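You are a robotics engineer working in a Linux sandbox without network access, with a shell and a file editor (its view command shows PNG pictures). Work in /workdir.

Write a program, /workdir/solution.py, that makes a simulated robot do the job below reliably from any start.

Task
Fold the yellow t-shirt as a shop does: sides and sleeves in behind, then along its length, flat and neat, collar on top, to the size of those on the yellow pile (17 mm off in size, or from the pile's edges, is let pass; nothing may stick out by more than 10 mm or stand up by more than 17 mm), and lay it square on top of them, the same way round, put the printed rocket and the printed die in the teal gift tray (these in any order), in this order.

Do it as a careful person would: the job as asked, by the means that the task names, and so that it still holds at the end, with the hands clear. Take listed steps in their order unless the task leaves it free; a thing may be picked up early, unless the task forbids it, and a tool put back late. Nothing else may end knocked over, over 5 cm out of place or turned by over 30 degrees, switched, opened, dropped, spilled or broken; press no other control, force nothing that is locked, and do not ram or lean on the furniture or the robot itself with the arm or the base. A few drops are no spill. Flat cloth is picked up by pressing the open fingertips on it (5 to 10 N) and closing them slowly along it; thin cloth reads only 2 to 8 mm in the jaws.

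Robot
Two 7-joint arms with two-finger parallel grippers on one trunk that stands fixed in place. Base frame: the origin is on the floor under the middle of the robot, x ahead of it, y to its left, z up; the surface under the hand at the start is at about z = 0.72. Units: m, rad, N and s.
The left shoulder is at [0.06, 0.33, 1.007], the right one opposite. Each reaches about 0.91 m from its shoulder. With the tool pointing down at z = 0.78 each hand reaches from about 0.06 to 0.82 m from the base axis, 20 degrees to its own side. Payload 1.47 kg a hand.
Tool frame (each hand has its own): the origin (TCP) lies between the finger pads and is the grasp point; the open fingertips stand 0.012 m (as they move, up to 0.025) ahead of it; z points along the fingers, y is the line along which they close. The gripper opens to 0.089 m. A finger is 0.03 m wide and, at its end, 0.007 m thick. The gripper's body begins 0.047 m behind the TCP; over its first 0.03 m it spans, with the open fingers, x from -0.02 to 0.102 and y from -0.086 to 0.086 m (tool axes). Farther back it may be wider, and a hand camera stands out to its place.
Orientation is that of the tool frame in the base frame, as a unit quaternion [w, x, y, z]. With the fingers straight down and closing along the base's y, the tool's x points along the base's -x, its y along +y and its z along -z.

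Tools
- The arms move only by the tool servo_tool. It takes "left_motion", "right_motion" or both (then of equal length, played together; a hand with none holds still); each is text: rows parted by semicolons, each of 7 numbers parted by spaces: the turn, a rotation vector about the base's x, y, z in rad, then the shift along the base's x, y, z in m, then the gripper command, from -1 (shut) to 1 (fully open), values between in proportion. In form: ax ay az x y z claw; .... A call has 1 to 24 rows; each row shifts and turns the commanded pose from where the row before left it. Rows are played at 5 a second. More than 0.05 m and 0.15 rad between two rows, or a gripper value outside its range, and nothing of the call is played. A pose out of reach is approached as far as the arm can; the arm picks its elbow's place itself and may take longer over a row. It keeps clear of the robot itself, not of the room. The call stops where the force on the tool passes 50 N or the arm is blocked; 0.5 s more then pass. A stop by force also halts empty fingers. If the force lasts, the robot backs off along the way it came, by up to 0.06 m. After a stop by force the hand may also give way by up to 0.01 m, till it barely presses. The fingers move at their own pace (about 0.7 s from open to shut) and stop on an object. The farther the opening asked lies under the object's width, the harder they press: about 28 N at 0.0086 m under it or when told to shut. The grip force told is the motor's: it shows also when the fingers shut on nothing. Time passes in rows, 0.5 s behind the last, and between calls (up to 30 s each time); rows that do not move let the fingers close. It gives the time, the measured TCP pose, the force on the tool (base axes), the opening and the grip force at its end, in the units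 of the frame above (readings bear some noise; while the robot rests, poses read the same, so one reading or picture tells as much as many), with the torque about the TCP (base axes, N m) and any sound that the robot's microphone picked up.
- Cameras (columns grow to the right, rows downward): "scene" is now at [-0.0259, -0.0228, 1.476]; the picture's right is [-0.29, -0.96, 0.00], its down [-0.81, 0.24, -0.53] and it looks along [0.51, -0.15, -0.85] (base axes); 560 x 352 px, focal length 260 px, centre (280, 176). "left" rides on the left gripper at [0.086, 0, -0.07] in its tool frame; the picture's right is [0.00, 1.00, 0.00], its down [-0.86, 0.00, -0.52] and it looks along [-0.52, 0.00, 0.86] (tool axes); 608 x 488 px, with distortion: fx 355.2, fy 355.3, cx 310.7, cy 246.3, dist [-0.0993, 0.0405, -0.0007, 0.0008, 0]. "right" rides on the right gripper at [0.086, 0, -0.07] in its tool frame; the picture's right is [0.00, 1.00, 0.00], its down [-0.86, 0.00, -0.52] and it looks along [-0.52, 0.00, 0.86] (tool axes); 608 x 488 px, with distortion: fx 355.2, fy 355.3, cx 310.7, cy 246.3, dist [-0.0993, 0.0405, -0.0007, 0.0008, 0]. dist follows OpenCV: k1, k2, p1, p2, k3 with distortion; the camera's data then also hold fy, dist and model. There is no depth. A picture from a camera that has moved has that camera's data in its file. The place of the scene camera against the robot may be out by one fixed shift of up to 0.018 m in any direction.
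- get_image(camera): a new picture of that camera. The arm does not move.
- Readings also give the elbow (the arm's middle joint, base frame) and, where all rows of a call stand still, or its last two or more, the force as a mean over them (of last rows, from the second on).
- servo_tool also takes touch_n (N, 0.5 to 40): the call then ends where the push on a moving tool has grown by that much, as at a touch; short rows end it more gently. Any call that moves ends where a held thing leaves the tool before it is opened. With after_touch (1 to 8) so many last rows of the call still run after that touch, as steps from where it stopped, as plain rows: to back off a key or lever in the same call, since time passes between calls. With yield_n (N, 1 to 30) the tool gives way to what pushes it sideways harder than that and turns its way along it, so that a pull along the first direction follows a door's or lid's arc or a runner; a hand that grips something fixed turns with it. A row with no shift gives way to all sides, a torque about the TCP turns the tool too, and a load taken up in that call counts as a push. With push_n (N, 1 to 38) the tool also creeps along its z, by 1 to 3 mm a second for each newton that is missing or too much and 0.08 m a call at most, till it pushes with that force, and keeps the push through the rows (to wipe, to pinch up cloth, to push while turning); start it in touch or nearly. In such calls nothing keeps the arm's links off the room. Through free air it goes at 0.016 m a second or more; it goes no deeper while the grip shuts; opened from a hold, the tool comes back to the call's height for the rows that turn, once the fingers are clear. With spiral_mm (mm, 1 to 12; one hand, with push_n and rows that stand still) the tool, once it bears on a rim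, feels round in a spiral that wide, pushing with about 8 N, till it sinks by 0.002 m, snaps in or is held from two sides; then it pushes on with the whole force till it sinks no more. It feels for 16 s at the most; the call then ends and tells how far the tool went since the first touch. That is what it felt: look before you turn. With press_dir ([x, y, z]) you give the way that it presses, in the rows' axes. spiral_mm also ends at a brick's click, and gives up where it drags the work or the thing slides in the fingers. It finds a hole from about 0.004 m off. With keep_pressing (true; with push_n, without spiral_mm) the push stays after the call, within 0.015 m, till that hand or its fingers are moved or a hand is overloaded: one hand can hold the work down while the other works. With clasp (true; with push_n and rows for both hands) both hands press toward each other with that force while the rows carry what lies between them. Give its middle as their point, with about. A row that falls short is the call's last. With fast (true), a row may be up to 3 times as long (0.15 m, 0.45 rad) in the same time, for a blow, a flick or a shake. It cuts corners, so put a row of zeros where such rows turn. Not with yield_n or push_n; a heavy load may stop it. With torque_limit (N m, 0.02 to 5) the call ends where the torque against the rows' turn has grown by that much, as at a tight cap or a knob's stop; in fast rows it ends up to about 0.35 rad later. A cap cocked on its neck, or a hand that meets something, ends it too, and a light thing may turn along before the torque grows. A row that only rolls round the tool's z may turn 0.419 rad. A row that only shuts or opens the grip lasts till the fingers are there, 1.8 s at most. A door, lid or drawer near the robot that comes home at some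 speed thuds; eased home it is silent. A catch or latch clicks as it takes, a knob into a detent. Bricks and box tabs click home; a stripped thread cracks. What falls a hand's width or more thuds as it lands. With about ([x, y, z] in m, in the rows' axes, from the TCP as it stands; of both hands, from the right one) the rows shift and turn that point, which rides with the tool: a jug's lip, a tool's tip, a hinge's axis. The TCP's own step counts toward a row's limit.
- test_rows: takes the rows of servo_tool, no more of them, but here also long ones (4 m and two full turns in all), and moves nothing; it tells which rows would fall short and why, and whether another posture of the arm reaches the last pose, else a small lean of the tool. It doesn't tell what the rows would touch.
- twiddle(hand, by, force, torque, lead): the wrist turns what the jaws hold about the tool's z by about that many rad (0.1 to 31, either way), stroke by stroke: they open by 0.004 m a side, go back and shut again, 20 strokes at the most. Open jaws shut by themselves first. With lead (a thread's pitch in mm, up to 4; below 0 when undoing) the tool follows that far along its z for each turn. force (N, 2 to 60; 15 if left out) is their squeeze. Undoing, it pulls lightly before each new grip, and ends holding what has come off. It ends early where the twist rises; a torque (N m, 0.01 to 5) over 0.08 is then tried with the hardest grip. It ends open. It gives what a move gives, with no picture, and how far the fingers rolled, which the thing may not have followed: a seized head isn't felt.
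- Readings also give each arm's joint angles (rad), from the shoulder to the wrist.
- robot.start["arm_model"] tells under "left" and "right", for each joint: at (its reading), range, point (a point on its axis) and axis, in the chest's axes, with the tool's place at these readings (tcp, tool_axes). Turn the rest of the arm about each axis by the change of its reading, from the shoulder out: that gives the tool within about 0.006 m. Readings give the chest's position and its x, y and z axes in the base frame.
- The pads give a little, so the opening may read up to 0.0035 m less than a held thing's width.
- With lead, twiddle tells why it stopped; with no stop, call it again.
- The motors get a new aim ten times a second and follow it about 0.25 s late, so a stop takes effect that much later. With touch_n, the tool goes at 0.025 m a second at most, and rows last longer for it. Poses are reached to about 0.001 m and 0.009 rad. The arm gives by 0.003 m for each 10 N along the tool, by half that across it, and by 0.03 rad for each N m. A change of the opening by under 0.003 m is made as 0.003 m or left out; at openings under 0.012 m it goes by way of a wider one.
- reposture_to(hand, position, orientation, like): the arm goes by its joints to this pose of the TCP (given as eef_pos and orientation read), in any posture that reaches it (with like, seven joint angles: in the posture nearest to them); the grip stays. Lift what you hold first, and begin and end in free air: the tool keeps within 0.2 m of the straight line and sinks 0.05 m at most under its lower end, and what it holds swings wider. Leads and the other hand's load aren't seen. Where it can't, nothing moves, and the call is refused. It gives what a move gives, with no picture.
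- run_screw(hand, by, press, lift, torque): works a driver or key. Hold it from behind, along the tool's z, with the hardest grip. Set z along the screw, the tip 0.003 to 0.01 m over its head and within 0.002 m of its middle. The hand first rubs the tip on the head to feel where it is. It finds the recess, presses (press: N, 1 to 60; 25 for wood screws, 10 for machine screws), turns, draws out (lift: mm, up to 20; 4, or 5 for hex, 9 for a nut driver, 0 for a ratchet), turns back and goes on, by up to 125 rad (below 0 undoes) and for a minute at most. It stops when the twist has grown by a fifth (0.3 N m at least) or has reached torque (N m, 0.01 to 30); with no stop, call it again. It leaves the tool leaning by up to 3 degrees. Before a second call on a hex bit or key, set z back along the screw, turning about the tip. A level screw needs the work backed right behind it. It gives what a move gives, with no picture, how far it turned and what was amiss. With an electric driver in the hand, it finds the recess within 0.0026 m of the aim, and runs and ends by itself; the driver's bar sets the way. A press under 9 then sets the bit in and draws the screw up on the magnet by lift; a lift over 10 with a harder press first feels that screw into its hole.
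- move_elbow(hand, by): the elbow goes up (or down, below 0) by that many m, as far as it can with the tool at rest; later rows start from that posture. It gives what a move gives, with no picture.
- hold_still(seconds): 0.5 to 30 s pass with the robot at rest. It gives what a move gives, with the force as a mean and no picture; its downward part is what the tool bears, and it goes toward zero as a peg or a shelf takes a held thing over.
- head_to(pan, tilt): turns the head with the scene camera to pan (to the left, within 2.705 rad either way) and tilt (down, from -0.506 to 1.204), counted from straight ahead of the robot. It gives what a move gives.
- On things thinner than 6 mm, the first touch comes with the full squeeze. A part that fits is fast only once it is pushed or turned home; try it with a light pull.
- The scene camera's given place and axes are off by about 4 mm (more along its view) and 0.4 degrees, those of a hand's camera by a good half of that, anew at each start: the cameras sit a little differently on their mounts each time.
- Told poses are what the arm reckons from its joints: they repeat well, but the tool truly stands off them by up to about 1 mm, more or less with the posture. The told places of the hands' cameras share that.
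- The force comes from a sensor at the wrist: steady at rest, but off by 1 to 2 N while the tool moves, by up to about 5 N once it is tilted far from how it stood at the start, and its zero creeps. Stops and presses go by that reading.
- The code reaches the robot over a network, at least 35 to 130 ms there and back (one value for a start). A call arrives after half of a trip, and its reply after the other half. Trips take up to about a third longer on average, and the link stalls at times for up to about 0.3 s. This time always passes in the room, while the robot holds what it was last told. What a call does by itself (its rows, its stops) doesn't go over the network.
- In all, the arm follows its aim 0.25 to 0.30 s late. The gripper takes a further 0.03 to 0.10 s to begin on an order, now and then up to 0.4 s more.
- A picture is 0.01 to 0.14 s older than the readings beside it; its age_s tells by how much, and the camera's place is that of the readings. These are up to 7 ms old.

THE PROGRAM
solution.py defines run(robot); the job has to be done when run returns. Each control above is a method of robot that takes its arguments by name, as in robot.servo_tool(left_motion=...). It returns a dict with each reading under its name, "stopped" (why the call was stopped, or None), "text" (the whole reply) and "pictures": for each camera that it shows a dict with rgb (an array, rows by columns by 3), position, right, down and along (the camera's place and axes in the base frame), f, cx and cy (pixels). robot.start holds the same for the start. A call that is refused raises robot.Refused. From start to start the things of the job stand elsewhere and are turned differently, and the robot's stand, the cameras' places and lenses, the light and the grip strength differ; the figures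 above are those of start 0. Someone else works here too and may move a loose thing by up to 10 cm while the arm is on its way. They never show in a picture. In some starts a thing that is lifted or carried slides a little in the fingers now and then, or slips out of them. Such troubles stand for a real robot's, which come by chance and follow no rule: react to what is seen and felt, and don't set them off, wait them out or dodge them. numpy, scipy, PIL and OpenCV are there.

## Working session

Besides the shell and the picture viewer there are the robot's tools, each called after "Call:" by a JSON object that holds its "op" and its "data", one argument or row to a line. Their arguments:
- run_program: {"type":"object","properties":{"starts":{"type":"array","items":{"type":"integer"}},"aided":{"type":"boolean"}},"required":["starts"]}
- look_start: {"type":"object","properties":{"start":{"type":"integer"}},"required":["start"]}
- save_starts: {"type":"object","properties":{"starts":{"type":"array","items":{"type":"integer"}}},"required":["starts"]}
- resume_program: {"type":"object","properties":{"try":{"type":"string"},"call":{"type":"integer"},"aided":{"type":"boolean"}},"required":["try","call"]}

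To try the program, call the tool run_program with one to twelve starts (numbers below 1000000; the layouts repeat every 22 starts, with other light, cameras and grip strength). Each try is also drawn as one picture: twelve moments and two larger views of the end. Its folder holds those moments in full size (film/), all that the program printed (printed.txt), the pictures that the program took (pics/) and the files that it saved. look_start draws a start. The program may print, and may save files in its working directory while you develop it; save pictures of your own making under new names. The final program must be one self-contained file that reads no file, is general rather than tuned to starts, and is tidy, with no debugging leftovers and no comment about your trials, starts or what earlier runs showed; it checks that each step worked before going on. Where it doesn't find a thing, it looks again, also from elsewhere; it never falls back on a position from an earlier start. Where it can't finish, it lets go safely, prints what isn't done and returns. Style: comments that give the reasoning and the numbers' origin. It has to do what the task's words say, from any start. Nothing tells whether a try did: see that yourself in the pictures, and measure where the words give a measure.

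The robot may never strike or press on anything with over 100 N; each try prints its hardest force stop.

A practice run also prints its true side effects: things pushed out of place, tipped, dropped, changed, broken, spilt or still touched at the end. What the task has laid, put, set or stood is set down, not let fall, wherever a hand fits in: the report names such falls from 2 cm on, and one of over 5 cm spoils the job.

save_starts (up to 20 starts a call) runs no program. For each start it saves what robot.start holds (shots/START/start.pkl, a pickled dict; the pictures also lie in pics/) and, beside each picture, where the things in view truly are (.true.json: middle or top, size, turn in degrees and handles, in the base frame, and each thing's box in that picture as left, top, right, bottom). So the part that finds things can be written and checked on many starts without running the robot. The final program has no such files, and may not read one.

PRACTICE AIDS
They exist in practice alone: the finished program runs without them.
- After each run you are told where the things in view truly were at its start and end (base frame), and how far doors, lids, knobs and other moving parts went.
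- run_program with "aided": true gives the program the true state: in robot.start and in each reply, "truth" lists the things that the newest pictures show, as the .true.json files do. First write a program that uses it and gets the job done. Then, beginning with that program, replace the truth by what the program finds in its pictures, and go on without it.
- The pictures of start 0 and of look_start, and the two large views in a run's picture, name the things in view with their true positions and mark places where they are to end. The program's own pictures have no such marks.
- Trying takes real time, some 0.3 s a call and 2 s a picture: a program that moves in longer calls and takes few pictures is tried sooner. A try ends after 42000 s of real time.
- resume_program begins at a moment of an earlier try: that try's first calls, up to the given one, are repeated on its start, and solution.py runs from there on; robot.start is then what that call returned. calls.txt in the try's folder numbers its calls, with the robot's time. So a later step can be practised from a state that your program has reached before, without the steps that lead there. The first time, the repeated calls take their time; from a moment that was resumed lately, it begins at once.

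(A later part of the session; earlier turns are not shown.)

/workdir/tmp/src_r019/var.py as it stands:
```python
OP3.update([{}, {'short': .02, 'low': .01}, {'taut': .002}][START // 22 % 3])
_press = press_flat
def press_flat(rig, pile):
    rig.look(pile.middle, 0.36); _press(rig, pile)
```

```bash
cd /workdir; cat src/c_steps.py
```

```text
# -------------------------------------------------------------------------------- the table

# The shirt is 0.332 wide and 0.443 long, up to the collar's tips, which stand 0.015 beyond the
# shoulders. Those on the pile are 0.189 by 0.229 at the most, and the two are 0.042 high.
SHIRT_LENGTH = 0.443
PILE_WIDTH, PILE_LENGTH, PILE_TOP = 0.189, 0.229, 0.042
LAID_TOP = PILE_TOP + 0.012 # where the outline of a third shirt on the pile lies
WIDTH = 0.177               # between the side folds; their curl adds 8 mm
LAYER = 0.0009              # what one layer of the shirt adds to the jaws' opening
ROOM = {'pile': 0.025, 'die': 0.035, 'tray': 0.035, 'rocket': 0.06}     # kept free round the cloth


class Layout:
    """Where everything lies, from four pictures by the hands' cameras."""

    def __init__(self, rig):
        for height, aside in ((0.52, 0.33), (0.56, 0.24), (0.48, 0.42)):
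            shots = []
            for x, tilt in ((0.48, 0.2), (0.66, 0.5)):
                rig.travel({hand: camera_pose(hand, vec(x, aside * np.sign(SHOULDER[hand][1])), height, 0, tilt)
                            for hand in HANDS})
                shots += [rig.picture(hand) for hand in HANDS]
            if self.take_from(shots) and self.pile.mean(0)[1] > 0:
                rig.set_mirror(-int(rig.mirror[1]))
                for shot in shots:
                    shot.update({name: shot[name] * (1, -1, 1) for name in ('position', 'right', 'down', 'along')})
            if self.take_from(shots):
                break
        else:
            raise Trouble('the spread shirt and the pile were not both found')
        # The cloth has to be kept clear of the small things, so none of them may stay unseen.
        for name, outline in self.things.items():
            if outline is None:
                self.things[name] = find(rig, name)

    def take_from(self, shots):
        outlines = sorted(yellow_map(shots, 0.004), key=area_of, reverse=True)
        # Spread out, the shirt covers four times what a folded one does.
        if len(outlines) < 2 or not 0.015 < area_of(outlines[1]) < 0.5 * area_of(outlines[0]):
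            return False
        self.shirt = FlatShirt(outlines[0])
        near = outlines[1].mean(0)
        self.pile = max(yellow_map(shots, PILE_TOP / 2), key=lambda outline: depth_inside(outline, near))
        self.things = {name: best_sighting(shots, name) for name in THINGS}
        self.edge = near_edge(shots, self.shirt.outline[:, 0].min())
        return True

    def obstacles(self):
        return {**self.things, 'pile': self.pile}


def find(rig, name, near=None):
    """A small thing's outline from close and straight above. Where it isn't, looks wider, then all over."""
    def look(xy, height):
        shot = rig.look(xy, height, INNER, azimuth(xy - SHOULDER[INNER]), 0.45)
        return best_sighting([shot], name)

    places = [] if near is None else [(near, 0.25), (near, 0.45)]
    places += [(vec(x, y), 0.45) for y in (0.12, 0.38, -0.1) for x in (0.66, 0.42)]
    for xy, height in places:
        outline = look(xy, height)
        for _ in range(3):
            if outline is None:
                break
            if height < 0.3 and norm(outline.mean(0) - xy) < 0.03:
                return outline
            xy, height = outline.mean(0), 0.25
            outline = look(xy, height)
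    raise Trouble(f'the {name} was not found')


def see_cloth(rig, near, height, camera, heading, tilt=0.35):
    """A picture of the cloth at that place, from the height `camera`, and its outline. Where it isn't,
    a wide look from higher up and nearer the robot's middle tells where to go."""
    shot = rig.look(near, camera, OUTER, heading, tilt)
    try:
        return shot, yellow_outline(shot, near, height)
    except Trouble:
        near = yellow_outline(rig.look((near + vec(0.45, -0.3)) / 2, 0.55), near, height, 0.25).mean(0)
    shot = rig.look(near, camera, OUTER, heading, tilt)
    return shot, yellow_outline(shot, near, height)


def strain(hand, xy, height=0.0):
    """By how much the place lies outside what the hand reaches with its fingers straight down."""
    distance = wrist_distance(hand, pose(xy, height, 0))
    return max(0.0, distance - WRIST_FARTHEST, WRIST_NEAREST + 0.02 - distance)


def plan_place(shape, obstacles, edge, collar_inner):
    """Where to lay the turned shirt: the middle of its fold line, and that line's way outward.

    `shape` is its outline, along and across that line. It must keep clear of the other things,
    and lie so that the inner hand reaches the grips that follow.
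    """
    cell, corner = 0.002, vec(-0.5, -0.3)
    free = cv2.fillPoly(np.ones((500, 500), np.uint8), [((shape - corner) / cell).astype(np.int32)], 0)
    clearance = cell * (cv2.distanceTransform(free, cv2.DIST_L2, 5) - cv2.distanceTransform(1 - free, cv2.DIST_L2, 5))
    inner_end = shape[:, 0].min()
    second_grip = shape[np.argmax(shape[:, 1])] if collar_inner else shape[np.argmax(shape @ (-1, 1))]

    def crowding(middle, along):
        total = 0.0
        for name, outline in obstacles.items():
            local = (outline[::3] - middle) @ np.stack([along, left_of(along)], 1)
            column, row = np.clip((local - corner) / cell, 0, 499).astype(int).T
            total += max(0.0, ROOM[name] - clearance[row, column].min())
        return total

    def cost(place):
        middle, along = place

        def at(s, t):
            return middle + along * s + left_of(along) * t
        overhang = max(0.0, edge + 0.035 - at(inner_end, 0)[0], edge + 0.035 - at(-inner_end, 0)[0])
        return (20 * (crowding(middle, along) + overhang) + strain(INNER, at(*second_grip)) + strain(INNER, at(0, WIDTH - 0.02))
                + strain(OUTER, at(-inner_end, -0.04)) + strain(OUTER, at(0, 0.02))
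                + 0.4 * abs(at(inner_end, WIDTH / 2)[1] - 0.04) + 0.06 * abs(along[0]) + 0.1 * abs(middle[0] - 0.35))

    return min(((vec(x, y), unit(np.radians(angle))) for x in np.arange(0.33, 0.42, 0.015)
                for y in np.arange(-0.34, -0.1, 0.008) for angle in range(-100, -74, 5)), key=cost)


# ------------------------------------------------------------------------------- pinching cloth

class Grip:
    """A pinch: one fingertip stays on the cloth at `anchor`, the other gathers `width` of cloth
    toward it, going the way `toward`. Where the anchor stands on `layers` of cloth and the gathering
    finger on the table, a tilt keeps both down."""

    def __init__(self, hand, anchor, toward, width, camera, layers=2, tilt=0.0):
        self.hand, self.anchor, self.toward, self.camera = hand, anchor, toward, camera
        self.width, self.layers, self.tilt = min(width, OPEN - 0.003), layers, tilt
        q = self.closed_by(0)
        q[3] = yaw_for(hand, q[:2], camera)
        # Leaning along the fingertips' edge keeps both of them on the cloth. It starts 3 mm clear.
        self.pose = within_reach(hand, q, left_of(toward))
        self.pose[2] += 0.003 + FINGER_WIDTH / 2 * abs(self.pose[4:6] @ left_of(toward))

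    def greater(self):
        """A grip that starts farther out and ends deeper in, for a layer that this one missed."""
        return Grip(self.hand, self.anchor + 0.006 * self.toward, self.toward, self.width + 0.011, self.camera,
                    self.layers, self.tilt)

    def closed_by(self, part):
        """The pose that rests on whichever finger meets something first."""
        width = self.width * (1 - part)
        gap, slope = width / np.cos(self.tilt), np.sin(self.tilt)
        height = max(self.layers * LAYER - gap / 2 * slope, (gap / 2 + FINGER_END) * slope)
        return pose(self.anchor - self.toward * width / 2, height - drawn_back(gap), 0, self.toward * self.tilt, gap)

    def closing(self, q):
        """The rows that shut the hand from q. The last two give the fingers time to come home."""
        return [shifted(q + self.closed_by(part) - self.closed_by(0), gap=self.closed_by(part)[6] * (part < 0.9))
                for part in (0.18, 0.36, 0.54, 0.72, 0.9, 0.93, 0.96)]


def edge_grip(hand, edge, inward, depth, camera, layers=2, tilt=0.1):
    """A grip on an edge: the gathering finger starts on the table, 12 mm off it, and takes all layers."""
    return Grip(hand, edge + inward * depth, inward, depth + 0.012, camera, layers, tilt)


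def beside(grip):
    """Where a hand waits for its grip: on its own side of it, and over everything on the table."""
    return shifted(grip.pose, (0, 0.1 * np.sign(SHOULDER[grip.hand][1])), height=0.14)


def hover(rig, *grips):
    rig.travel({grip.hand: beside(grip) for grip in grips})
    rig.move({grip.hand: [within_reach(grip.hand, shifted(grip.pose, height=0.11)), shifted(grip.pose, up=0.05)]
              for grip in grips})
    rig.aim_at_measured(*(grip.hand for grip in grips))


def pinch(rig, *grips, wanted=1, fewest=1):
    """Presses with 7 N, closes slowly and lifts a little. A hand whose opening tells of fewer layers
    than wanted lays them back and tries again; the third time, the fewest will do."""
    grips = {grip.hand: grip for grip in grips}
    for layers in (wanted, wanted, fewest):
        rig.move({hand: grip.pose for hand, grip in grips.items()}, step=0.03)
        # The hands go no deeper while they shut, so the press has to be there first.
        for _ in range(5):
            rig.move({hand: shifted(rig.aim[hand], up=-0.0005) for hand in grips}, rows=3, push_n=7)
            if all(rig.read(hand, 'contact_force')[2] > 4 for hand in grips):
                break
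        rig.move({hand: grip.closing(rig.aim[hand]) for hand, grip in grips.items()}, push_n=7)
        rig.move({hand: shifted(rig.aim[hand], up=0.025) for hand in grips}, step=0.015)
        grips = {hand: grip.greater() for hand, grip in grips.items() if not rig.holds(hand, layers * LAYER)}
        if not grips:
            return
        rig.move({hand: shifted(rig.aim[hand], -0.008 * grip.toward, up=-0.012) for hand, grip in grips.items()},
                 step=0.015)
        let_go(rig, {hand: -grip.toward for hand, grip in grips.items()}, rise=False)
        rig.move({hand: shifted(grip.pose, up=0.05) for hand, grip in grips.items()}, rows=2)
    put_down(rig)
    raise Missed('a pinch did not take the cloth')


def take_corners(rig, outline, ahead, depth, cameras, layers, lean, **counts):
    """Pinches both corners of the end from which the cloth goes `ahead`, `depth` from its very tip.

    A fingertip that isn't flat on the table rides over the lowest layers. Side by side the hands can't
    both stand upright, so they pinch in turn, and the first leans out of the second's way.
    """
    left = left_of(ahead)
    line = (outline @ ahead).min() + depth
    sides = span(outline, left, -line)
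    grips = {}
    for hand, lane in ((INNER, sides[1] - 0.017), (OUTER, sides[0] + 0.017)):       # the finger's full width on it
        edge = span(outline, ahead, lane, 0.009)[0]
        grips[hand] = edge_grip(hand, ahead * edge + left * lane, ahead, line - edge, cameras[hand], layers)
    rig.travel({INNER: beside(grips[INNER]), OUTER: shifted(beside(grips[OUTER]), -0.04 * left)})
    hover(rig, grips[INNER])
    pinch(rig, grips[INNER], **counts)
    rig.move({INNER: shifted(rig.aim[INNER], up=-0.005, lean=ahead * grips[INNER].tilt - left * lean)})
    hover(rig, grips[OUTER])
    pinch(rig, grips[OUTER], **counts)
    return Pair(rig)


def put_down(rig):
    """Lowers whatever is held till it touches or is just over the table, lets go and rises."""
    holding = [hand for hand in HANDS if rig.aim[hand][6] < LAYER]
    if holding:
        rig.move({hand: within_reach(hand, shifted(rig.aim[hand], height=0.012)) for hand in holding},
                 step=0.02, touch_n=4)
        rig.move({hand: shifted(rig.aim[hand], gap=min(OPEN, rig.read(hand, 'opening') + 0.02)) for hand in holding},
                 rows=3)
    rig.rise(*HANDS)


def let_go(rig, ways, stroke=0.035, lift=0.02, gap=0.025, rise=True):
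    """Opens to `gap` and draws off low, so that the finger behind strokes the pinched edge down."""
    paths = {}
    for hand, way in ways.items():
        # However wide the jaws open, that finger goes back no farther, and no higher, than at 25 mm.
        q, more = rig.aim[hand], (gap - 0.025) / 2
        opened = shifted(q, way * more, up=0.003 + more * (q[4:6] @ way) - drawn_back(gap), gap=gap)
        paths[hand] = [q + (opened - q) * part for part in (1 / 3, 2 / 3, 1)]
        paths[hand].append(within_reach(hand, shifted(opened, way * stroke, up=lift - 0.003)))
    rig.move(paths, step=0.022)
    if rise:
        rig.rise(*ways)


def carry(rig, paths, aside=None, **options):
    """Moves the hands with their cloth. Given `aside`, the inner hand gains reach by leaning that way only."""
    rig.move({hand: [within_reach(hand, q, aside if hand == INNER else None) for q in path]
              for hand, path in paths.items()}, **options)
    if not all(rig.holds(hand) for hand in paths):
        raise Trouble('the cloth slipped from the fingers')


class Pair:
    """Both hands as one: they keep their distance, and their yaw against the line between them."""

    def __init__(self, rig):
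        inner, outer = rig.aim[INNER], rig.aim[OUTER]
        self.middle, self.half = (inner[:2] + outer[:2]) / 2, norm(outer[:2] - inner[:2]) / 2
        self.angle = azimuth(outer[:2] - inner[:2])
        self.yaws = {INNER: inner[3], OUTER: outer[3]}

    def paths(self, *stations):
        """Each station: middle, height, angle of the line from the inner hand to the outer, lean, splay."""
        return {hand: [pose(middle + sign * self.half * unit(angle), height, self.yaws[hand] + wrap(angle - self.angle),
                            lean - sign * splay * unit(angle)) for middle, height, angle, lean, splay in stations]
                for hand, sign in ((INNER, -1), (OUTER, 1))}


NO_LEAN = vec(0, 0)


# ---------------------------------------------------------------------------------- the folds

def take_fold_line(rig, shirt, points):
    """Pinches the spread shirt at both points. If the far one is out of reach, or the arms would
    meet there, the inner hand first draws the shirt nearer by its own."""
    def grip(hand, point):
        return Grip(hand, point - 0.02 * shirt.inward, -shirt.inward, 0.04, azimuth(shirt.axis))

    near = grip(INNER, points[INNER])
    rig.travel({OUTER: shifted(rig.parked(OUTER), (0, -0.1))})
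    hover(rig, near)
    if not lies_there(rig.picture(INNER), 'yellow', shirt.outline, 0.004, points[INNER]):
        put_down(rig)
        raise Missed('the shirt does not lie where it was seen')
    pinch(rig, near)
    draw = vec(0, 0)
    while strain(OUTER, points[OUTER] + draw) > 0.01 and (points[INNER] + draw)[0] > 0.30:
        draw -= 0.005 * shirt.axis
    # The wrist leans to its own side, out from under the other forearm.
    lean = vec(0, -np.clip((-0.04 - points[INNER][1]) * 4, 0, 0.6))
    carry(rig, {INNER: [shifted(rig.aim[INNER], draw, height=0.02, lean=lean)]}, step=0.025)
< truncated lines 295-683 >
....collar, height)
        slack[push.side] += np.clip((expected.middle - pile.middle) @ way, -0.012, 0.012)
    return pile


def lay_on_pile(rig, box, pile):
    """Lays the folded shirt on the pile, fold first. Going toward the pile's collar brings its collar on top."""
    outline, (middle, ahead, length, _) = see_folded(rig, *box[:2])
    left, tip = left_of(ahead), (outline @ ahead).min()
    # Pinches on the open end lock every layer if they go well past the hem: it may lie 20 mm farther in
    # than it was laid. Jaws that are over 0.06 wide also keep the tilted hand's lower finger on the table.
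    depth = COLLAR_PAST_HEM['hem on top'] + 0.04 if pile.collar[0] > 0 else COLLAR_PAST_HEM['collar on top'] + 0.032
    # Both cameras face outward: facing inward, the inner one would end under its forearm.
    cameras = dict.fromkeys(HANDS, azimuth(-left))
    pair = take_corners(rig, outline, ahead, depth, cameras, 7, 0.38, wanted=5.7, fewest=3.5)
    pair.half += 0.002
    back = [(pair.middle + ahead * 0.025, 0.08, pair.angle, ahead * 0.2, SPLAY),
            (pair.middle - ahead * 0.012, 0.02, pair.angle, -ahead * 0.3, SPLAY)]

    def give_back(why):
        carry(rig, pair.paths(*back), step=0.025)
        let_go(rig, {hand: -ahead for hand in HANDS})
        raise Missed(why)

    carry(rig, pair.paths(back[0]), step=0.03)
    # The outer camera sees in under the lifted end. A missed shoulder shows there as 3 square cm or more.
    under = ahead * (tip + 0.0225) + left * (middle @ left)
    if yellow_area(rig.picture(OUTER), under, ahead, 0.045, PILE_WIDTH) > 1.2e-4:
        give_back('a layer of the folded shirt stayed on the table')

    # The hands get the same place on the pile as they have on the shirt. It comes to lie turned about its
    # fold by 2 degrees toward the inner hand, so they aim as far the other way.
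    inward = left_of(pile.collar) * np.sign(pile.collar[0])
    aim = Pile(pile.middle + inward * ((pair.middle - middle) @ left - 0.004), unit(azimuth(pile.collar - 0.035 * inward)))
    way = laying(aim, length, pair.middle @ ahead - tip, wrap(pair.angle - azimuth(-left)))
    over, clear = way[0][:2]
    lifted = pair.middle + ahead * 0.11
    rising = [(lifted, clear - 0.04, pair.angle, NO_LEAN, SPLAY),
              (lifted + 0.2 * (over - lifted), clear, pair.angle, NO_LEAN, SPLAY)]
    carry(rig, pair.paths(*rising, way[0]), step=0.03, aside=inward)
    # Seen slantwise from here, the print of a pile that nobody has moved is within 8 mm of its place.
    mark = print_of(rig.picture(OUTER), rectangle(pile.middle, pile.collar, PILE_LENGTH, PILE_WIDTH), PILE_TOP - 0.008)
    if mark is None or norm(mark - pile.mark) > 0.02:
        carry(rig, pair.paths(*rising[::-1]), step=0.03, aside=inward)
        give_back('the pile does not stand where it was seen')
    carry(rig, pair.paths(*way[1:3]), step=0.025, aside=inward)
    carry(rig, pair.paths(*way[3:]), step=0.025, aside=inward)
    # These deep pinches take a long, low stroke to unroll, and they spring up wide: narrow jaws would drag them.
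    let_go(rig, {hand: pile.collar for hand in HANDS}, 0.06, 0.01, 0.05)


def fingers_at(xy, way, gap, tilt=0.0):
    """The outer hand's pose with its jaws along `way` and its lower fingertip at height 0."""
    camera = azimuth(left_of(way) * np.copysign(1, left_of(way) @ (1, -1)))     # not toward the shoulder
    return pose(xy, (gap / 2 + FINGER_END) * np.sin(tilt) - drawn_back(gap), yaw_for(OUTER, xy, camera), way * tilt, gap)


def press_along(rig, path, force):
    """Sets the outer hand on top of the pile in the first of these poses, and presses on through the others."""
    # Leaning along the fingertips' edge keeps both of them on the cloth.
    leaning = within_reach(OUTER, shifted(path[-1], up=PILE_TOP), unit(path[-1][3])) - shifted(path[-1], up=PILE_TOP)
    over = shifted(path[0] + leaning, up=PILE_TOP + 0.05)
    if rig.aim[OUTER][2] > over[2] + 0.03:
        rig.travel({OUTER: over, INNER: rig.parked(INNER)})
    rig.move({OUTER: over})
    rig.move({OUTER: shifted(over, up=-0.05)}, step=0.01, touch_n=force)
    if path[1:]:
        rig.move({OUTER: shifted(rig.aim[OUTER], up=-0.0005)}, rows=3, push_n=force)
        rig.move({OUTER: [rig.aim[OUTER] + q - path[0] for q in path[1:]]}, step=0.006, push_n=force)
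    rig.move({OUTER: shifted(rig.aim[OUTER], height=path[-1][2] + PILE_TOP + 0.05)})


def centre_on_pile(rig, pile):
    """Where the shirt's print isn't over that of the shirt below, draws it there with both fingertips."""
    mark = see_pile(rig, pile.middle, pile.collar, LAID_TOP).mark
    if norm(pile.mark - mark) > TRIM:
        way = unit(azimuth(pile.mark - mark))
        # Cloth follows only a pull, so the fingers go on its leading side.
        press_along(rig, [fingers_at(xy + 0.05 * way, left_of(way), 0.08) for xy in (mark, pile.mark)], 4)
        return True
    return False


def smooth_shoulders(rig, pile):
    """One fingertip holds the chest. As the jaws open, the other strokes the shoulder flat: 5 mm
    higher, it can't take the load and drag the shirt along."""
    for side in (left_of(pile.collar), -left_of(pile.collar)):
        start, way = pile.middle + pile.collar * 0.015 + side * 0.06, unit(azimuth(pile.collar + 0.12 * side))
        press_along(rig, [fingers_at(start + way * gap / 2, way, gap, np.arcsin(0.005 / (gap + FINGER_END)))
                          for gap in np.linspace(0.02, OPEN - 0.002, 10)], 6)


def pat_down(rig, pile):
    """Pats down the fold and the sleeves under the chest, four fingertip places across."""
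    for ahead, aside in ((0.0, -0.022), (0.0, 0.022), (-0.085, 0.022), (-0.085, -0.022)):
        xy = pile.middle + pile.collar * ahead + left_of(pile.collar) * aside
        press_along(rig, [fingers_at(xy, left_of(pile.collar), OPEN)], 8)


def tidy(rig, pile):
    """Makes the laid shirt neat."""
    for step in (centre_on_pile, smooth_shoulders, centre_on_pile, pat_down):
        try:
            step(rig, pile)
        except OutOfReach:      # the shirt is on the pile all the same, and is looked over afterwards
            rig.rise(OUTER)


TRIM = 0.011


def onto_pile(rig, layout, middle, along):
    """Brings shirt and pile together where both hands reach them, then puts the pile back."""
    outline, box = see_folded(rig, middle, -along)
    home = see_pile(rig, layout.pile.mean(0))
    path, station = plan_swing(box, home, layout.obstacles(), layout.edge)
    outline, box = see_folded(rig, *attempt(swing_round, rig, outline, box, path))
    things = np.concatenate(list(layout.things.values()))
    # The pile's middle stays well on the table.
    bounds = vec(layout.edge + 0.07, min(home.middle[1], -0.6) - 0.01)
    pile = home

    def fetch_and_lay():
        nonlocal pile
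        pile = see_pile(rig, pile.middle, pile.collar)
        pile = slide_pile(rig, pile, station, np.concatenate([outline, things]), bounds, 0.017)
        # Pushing may have shifted the shirts on each other; the print tells where the top one is.
        to_middle = home.middle - home.mark
        top = Pile(pile.mark + norm(to_middle) * unit(azimuth(to_middle) + azimuth(pile.collar) - azimuth(home.collar)),
                   pile.collar, mark=pile.mark)
        lay_on_pile(rig, box, top)
        tidy(rig, top)

    try:
        attempt(fetch_and_lay)
    except Trouble:
        put_down(rig)
        slide_pile(rig, see_pile(rig, pile.middle, pile.collar), home, things, bounds, 0.015)
        raise
    laid = see_pile(rig, pile.middle, pile.collar, LAID_TOP)
    back = slide_pile(rig, laid, home, things, bounds, 0.007, LAID_TOP)
    if max(laid.length - PILE_LENGTH, laid.width - PILE_WIDTH, norm(laid.mark - pile.mark)) > 0.03:
        raise Trouble('the shirt does not lie square on the pile')
    if norm(back.middle - home.middle) > 0.05:
        raise Trouble('the pile is not back in its place')


# ------------------------------------------------------------------------- the rocket and the die

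TRAY_FLOOR, TRAY_RIM = 0.004, 0.03


def thickest_part(outline):
    """The middle of the greatest circle inside the outline: the rocket's body, without its fins."""
    corner = outline.min(0) - 0.002
    mask = cv2.fillPoly(np.zeros((300, 300), np.uint8), [((outline - corner) / 0.0005).astype(np.int32)], 1)
    depth = cv2.distanceTransform(mask, cv2.DIST_L2, 5)
    rows, columns = np.nonzero(depth > 0.85 * depth.max())
    return corner + 0.0005 * vec(columns.mean(), rows.mean())


def plan_grip(name, outline, others):
    """The open hand's pose round the thing, and how wide that is between the fingers. The hand opens
    wide and takes it by the middle, unless something else leaves no room for that."""
    middle, axis, length, width = box_of(outline, unit(0))
    # The die measures 0.028. The rocket is 0.062 long, and its body is 0.024 thick.
    if name == 'die':
        height, holds = 0.008, [(middle, azimuth(axis) + i * PI / 2, 0.028) for i in range(4)]
    elif max(length, width) > 0.052:        # it lies on its side: take it across, else by nose and tail
        heading, body = azimuth(axis if length > width else left_of(axis)), thickest_part(outline)
        height, holds = 0.005, [(middle, heading + i * PI / 2, 0.062) if i % 2 else (body, heading + i * PI / 2, 0.024)
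                                for i in range(4)]
    else:                                   # it stands: the fingertips stay above its fins
        body = thickest_part(outline)
        height, holds = 0.022, [(body, i * PI / 6, 0.024) for i in range(12)]

    def cost(grip):
        xy, heading, size, spare, off = grip
        room = gap_to_box(others, xy, unit(heading), FINGER_WIDTH, size + spare + 2 * FINGER_END + 0.006)
        return (5 * max(0.0, 0.008 - room) + 0.002 * abs(wrap(heading - azimuth(xy - SHOULDER[INNER])))
                + 0.6 * size - 0.4 * spare + 1.5 * abs(off))

    xy, heading, size, spare, _ = min(((xy + unit(heading) * off, heading, size, spare, off) for xy, heading, size in holds
                                       for spare in (0.032, 0.016) for off in (0, -0.006, 0.006)), key=cost)
    q = pose(xy, height, yaw_for(INNER, xy, heading), gap=min(OPEN, size + spare))
    q = within_reach(INNER, q, unit(heading))
    return shifted(q, up=FINGER_WIDTH / 2 * norm(q[4:6])), size


def put_in_tray(rig, name, outline, tray, other):
    """Carries the thing low over the table and sets it down in the half of the tray away from the other."""
    def carry_to(q):
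        """Whatever is gripped reads over 0.02."""
        if rig.holds(INNER, 0.012):
            rig.move({INNER: q}, step=0.03)
        if not rig.holds(INNER, 0.012):
            rig.move({INNER: shifted(rig.aim[INNER], up=0.03, gap=0.05)})
            raise Missed(f'the {name} is not in the fingers')

    grip, size = plan_grip(name, outline, np.concatenate([tray, other]))
    over = shifted(grip, height=0.085)
    rig.travel({INNER: over})
    rig.move({INNER: over})
    # Someone may have moved it while the hand was on its way.
    if not any(norm(seen.mean(0) - outline.mean(0)) < 0.015 for seen in sightings(rig.picture(INNER), name)):
        raise Missed(f'the {name} does not stand where it was seen')
    if rig.move({INNER: grip}, step=0.02, touch_n=5):
        raise Missed(f'the fingers met something on their way down to the {name}')
    rig.move({INNER: shifted(grip, gap=size + 0.008)})
    grip = shifted(grip, gap=0)
    rig.move({INNER: grip}, rows=4)
    width = rig.read(INNER, 'opening')

    # The tray is 0.14 by 0.10 inside; the thing keeps 8 mm from its end.
    middle, axis, length, breadth = box_of(tray, unit(0))
    axis = axis if length > breadth else left_of(axis)
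    radius = np.linalg.norm(outline - grip[:2], axis=1).max()
    spot = middle - axis * min(0.036, 0.062 - radius) * np.sign((other.mean(0) - middle) @ axis)
    # The jaws open across the tray, where there is room for them.
    heading = azimuth(axis * np.sign(axis @ (spot - SHOULDER[INNER])))
    turn = yaw_for(INNER, spot, heading) - grip[3]
    lean = unit(azimuth(grip[4:6]) + turn) * norm(grip[4:6])
    down = within_reach(INNER, shifted(grip, spot - grip[:2], up=TRAY_FLOOR, turn=turn, lean=lean), unit(heading))
    # The rocket goes first, so neither has to pass over anything higher than the rim, or can fall far.
    lift = TRAY_RIM + 0.015
    carry_to(shifted(grip, up=lift))
    carry_to(shifted(down, up=lift - TRAY_FLOOR))
    if not lies_there(rig.picture(INNER), 'tray', tray, TRAY_RIM / 2, spot):
        down = grip
        carry_to(shifted(down, up=lift))
    carry_to(shifted(down, up=0.02))
    rig.move({INNER: shifted(down, up=-0.006)}, step=0.005, touch_n=2.5)
    rig.move({INNER: shifted(rig.aim[INNER], up=0.001, gap=min(OPEN, width + 0.018))}, rows=4)
    rig.move({INNER: shifted(rig.aim[INNER], height=0.09)}, step=0.025)


def fill_tray(rig, layout):
    """Looks at all three things before each go, and ends when it sees both in the tray."""
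    places = {name: outline.mean(0) for name, outline in layout.things.items()}
    why = 'it does not stay there'
    for _ in range(10):
        outlines = {name: find(rig, name, places[name]) for name in ('die', 'rocket', 'tray')}
        places = {name: outline.mean(0) for name, outline in outlines.items()}
        outside = [name for name in ('rocket', 'die') if depth_inside(outlines['tray'], places[name]) < 0.012]
        if not outside:
            return
        name, other = ('rocket', 'die') if 'rocket' in outside else ('die', 'rocket')
        try:
            put_in_tray(rig, name, outlines[name], outlines['tray'], outlines[other])
            places[name] = rig.aim[INNER][:2]
        except Missed as missed:
            why = missed
    raise Trouble(f'the {name} was not seen in the tray: {why}')


# ------------------------------------------------------------------------------------ the job

def attempt(step, *arguments):
    """Gives a step that can be tried again three tries."""
    for _ in range(2):
        try:
            return step(*arguments)
        except Missed:
            continue
    return step(*arguments)


def run(robot):
    rig = Rig(robot)
    to_do = ['folding the shirt', 'laying it on the pile', 'putting the rocket and the die in the tray']
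    try:
        layout, *place = attempt(turn_over, rig)
        for fold in (fold_second_side, fold_in_length):
            place = attempt(fold, rig, *place, not layout.shirt.collar_far)
        to_do.pop(0)
        onto_pile(rig, layout, *place)
        to_do.pop(0)
        fill_tray(rig, layout)
    except Exception as trouble:        # whatever it was, nothing may be left hanging from the hands
        print(f'Not done: {", ".join(to_do)} ({trouble}).')
        try:
            put_down(rig)
        except (Trouble, robot.Refused) as stuck:
            print(f'The hands could not be cleared ({stuck}).')
```

```bash
cd /workdir; cat mk.sh; cat src/var.py; cat src/harness.py; ./mk.sh; tail -20 solution.py
```

```text
#!/bin/bash
cd /workdir
if [ "$1" = final ]; then cat src/a_rig.py src/b_vision.py src/c_steps.py > solution.py
else cat src/a_rig.py src/b_vision.py src/c_steps.py src/harness.py src/var.py ${1:+src/$1.py} > solution.py; fi
python3 -m py_compile solution.py; python3 tmp/lint.py solution.py | grep UNDEF
TRIM = 0.007
def stage_a(rig, pile): return centre_on_pile(rig, pile)
def stage_t(rig, pile): rig.look(pile.middle, 0.36)
def stage_b(rig, pile): return centre_on_pile(rig, pile)
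def stage_c(rig, pile): rig.look(pile.middle, 0.36)
def tidy(rig, pile):
    try:
        if stage_a(rig, pile): stage_t(rig, pile)
        smooth_shoulders(rig, pile)
        if stage_b(rig, pile): stage_c(rig, pile)
        pat_down(rig, pile)
    except OutOfReach: rig.rise(OUTER)

# ======================= debug harness (not part of the final program)
import os as _os, sys as _sys, json as _json, time as _time, traceback as _tb
np.set_printoptions(precision=3, suppress=True, linewidth=170)
START = int(_os.getcwd().split('start')[-1].split('_')[0]) if 'start' in _os.getcwd() else 0
_log = open('log.txt', 'w'); _t0 = _time.time(); _n = [0]; _R = []
def say(*a): print(*a, file=_log, flush=True)
def _where():
    names = [f.name for f in _tb.extract_stack() if f.filename.endswith('solution.py') and not f.name.startswith(('_', '<')) and f.name not in ('run', 'move', 'picture', 'servo_tool', 'get_image', 'do_job', 'test_rows', 'attempt', 'fetch_and_lay', 'see_cloth')]
    return '.'.join(names) or 'layout'
class _Spy:
    def __init__(s, r): s.r = r; s.start = r.start; s.Refused = r.Refused; s.rig = None
    def __getattr__(s, k): return getattr(s.r, k)
    def servo_tool(s, **k):
        L = s.r.servo_tool(**k)
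        extra = [l[:260] for l in L['text'].split('\n') if l and not l.startswith(('t:', 'left_', 'right_', 'chest', 'head pan', 'left joints', 'right joints', 'truth'))]
        line = '%5.1f %4.0f %s n=%d' % (L['t'], _time.time() - _t0, _where(), len(next(v for v in k.values()).split(';')))
        if s.rig:
            old = s.rig.reading; s.rig.reading = L
            for h in HANDS:
                if s.rig.side[h] + '_motion' in k:
                    line += '\n      %s %s F=%s o=%s q=%s T=%s' % (h[0], s.rig.measured(h)[:6], s.rig.read(h, 'contact_force'), s.rig.read(h, 'opening'), ' '.join('%.1f' % v for v in s.rig.read(h, 'joint angles')), s.rig.read(h, 'torque'))
            s.rig.reading = old
        say(line, *(['\n   TEXT', extra] if extra else []))
        return L
    def reposture_to(s, **k):
        try: L = s.r.reposture_to(**k)
        except s.Refused as e: say('REPOSTURE refused', _where(), e); raise
        say('%5.1f REPOSTURE' % L['t'], _where(), k['hand'], np.array(k['like']), '->', L[k['hand'] + '_joint angles'], L['stopped']); return L
    def get_image(s, **k):
        r = s.r.get_image(**k); p = r['pictures'][k['camera']]; _n[0] += 1
        name = 'p%02d_%s' % (_n[0], _where().replace('.look', '').replace('.', '-'))
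        cv2.imwrite(name + '.png', p['rgb'][:, :, ::-1])
        d = {a: np.asarray(v).tolist() for a, v in p.items() if a != 'rgb'}; d['truth'] = r.get('truth')
        d['mirror'] = float(s.rig.mirror[1]) if s.rig else 1
        _json.dump(d, open(name + '.json', 'w'))
        say('PIC', name, *[(t['name'][:8], t.get('centre'), t.get('yaw'), t.get('top_z')) for t in r.get('truth') or [] if 't-shirt' in t['name']])
        return r
_init = Rig.__init__
def _rig_init(self, robot):
    _init(self, robot); robot.rig = self; _R.append(self)
Rig.__init__ = _rig_init
def _short(v):
    if isinstance(v, Pile): return 'Pile(%s %.1f %.3f %.3f %s)' % (v.middle, np.degrees(azimuth(v.collar)), v.length, v.width, v.mark)
    if isinstance(v, Push): return 'Push(side %d %.3f %.2f)' % (v.side, v.distance, v.turn)
    if isinstance(v, np.ndarray): return str(v) if v.size < 9 else 'pts(%s)' % v.mean(0)
    if isinstance(v, (list, tuple)): return '[' + ', '.join(map(_short, v[-5:])) + ']'
    if isinstance(v, float): return '%.4f' % v
    return str(v)[:40]
def _logged(name):
    f = globals()[name]
    def _w(*a, **k):
        r = f(*a, **k); say('LOG', name, _short(r)); return r
    globals()[name] = _w
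for _name in 'see_pile see_folded plan_swing next_push plan_place plan_grip yellow_area shift_onto print_of near_edge find'.split(): _logged(_name)
_tinit = Trouble.__init__
def _trouble_init(self, *a):
    _tinit(self, *a); say('TROUBLE', type(self).__name__, a, _where())
    if not _where().endswith('span'): print('  (', type(self).__name__, *a, _where().split('.')[-2:], ')')
Trouble.__init__ = _trouble_init
_put_down = put_down
def put_down(rig):
    if _sys.exc_info()[0]: _tb.print_exc(file=_log)
    _put_down(rig)
_run = run
def run(robot):
    _run(_Spy(robot))
Trouble.__init__ = _trouble_init
_put_down = put_down
def put_down(rig):
    if _sys.exc_info()[0]: _tb.print_exc(file=_log)
    _put_down(rig)
_run = run
def run(robot):
    _run(_Spy(robot))
TRIM = 0.007
def stage_a(rig, pile): return centre_on_pile(rig, pile)
def stage_t(rig, pile): rig.look(pile.middle, 0.36)
def stage_b(rig, pile): return centre_on_pile(rig, pile)
def stage_c(rig, pile): rig.look(pile.middle, 0.36)
def tidy(rig, pile):
    try:
        if stage_a(rig, pile): stage_t(rig, pile)
        smooth_shoulders(rig, pile)
        if stage_b(rig, pile): stage_c(rig, pile)
        pat_down(rig, pile)
    except OutOfReach: rig.rise(OUTER)
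```

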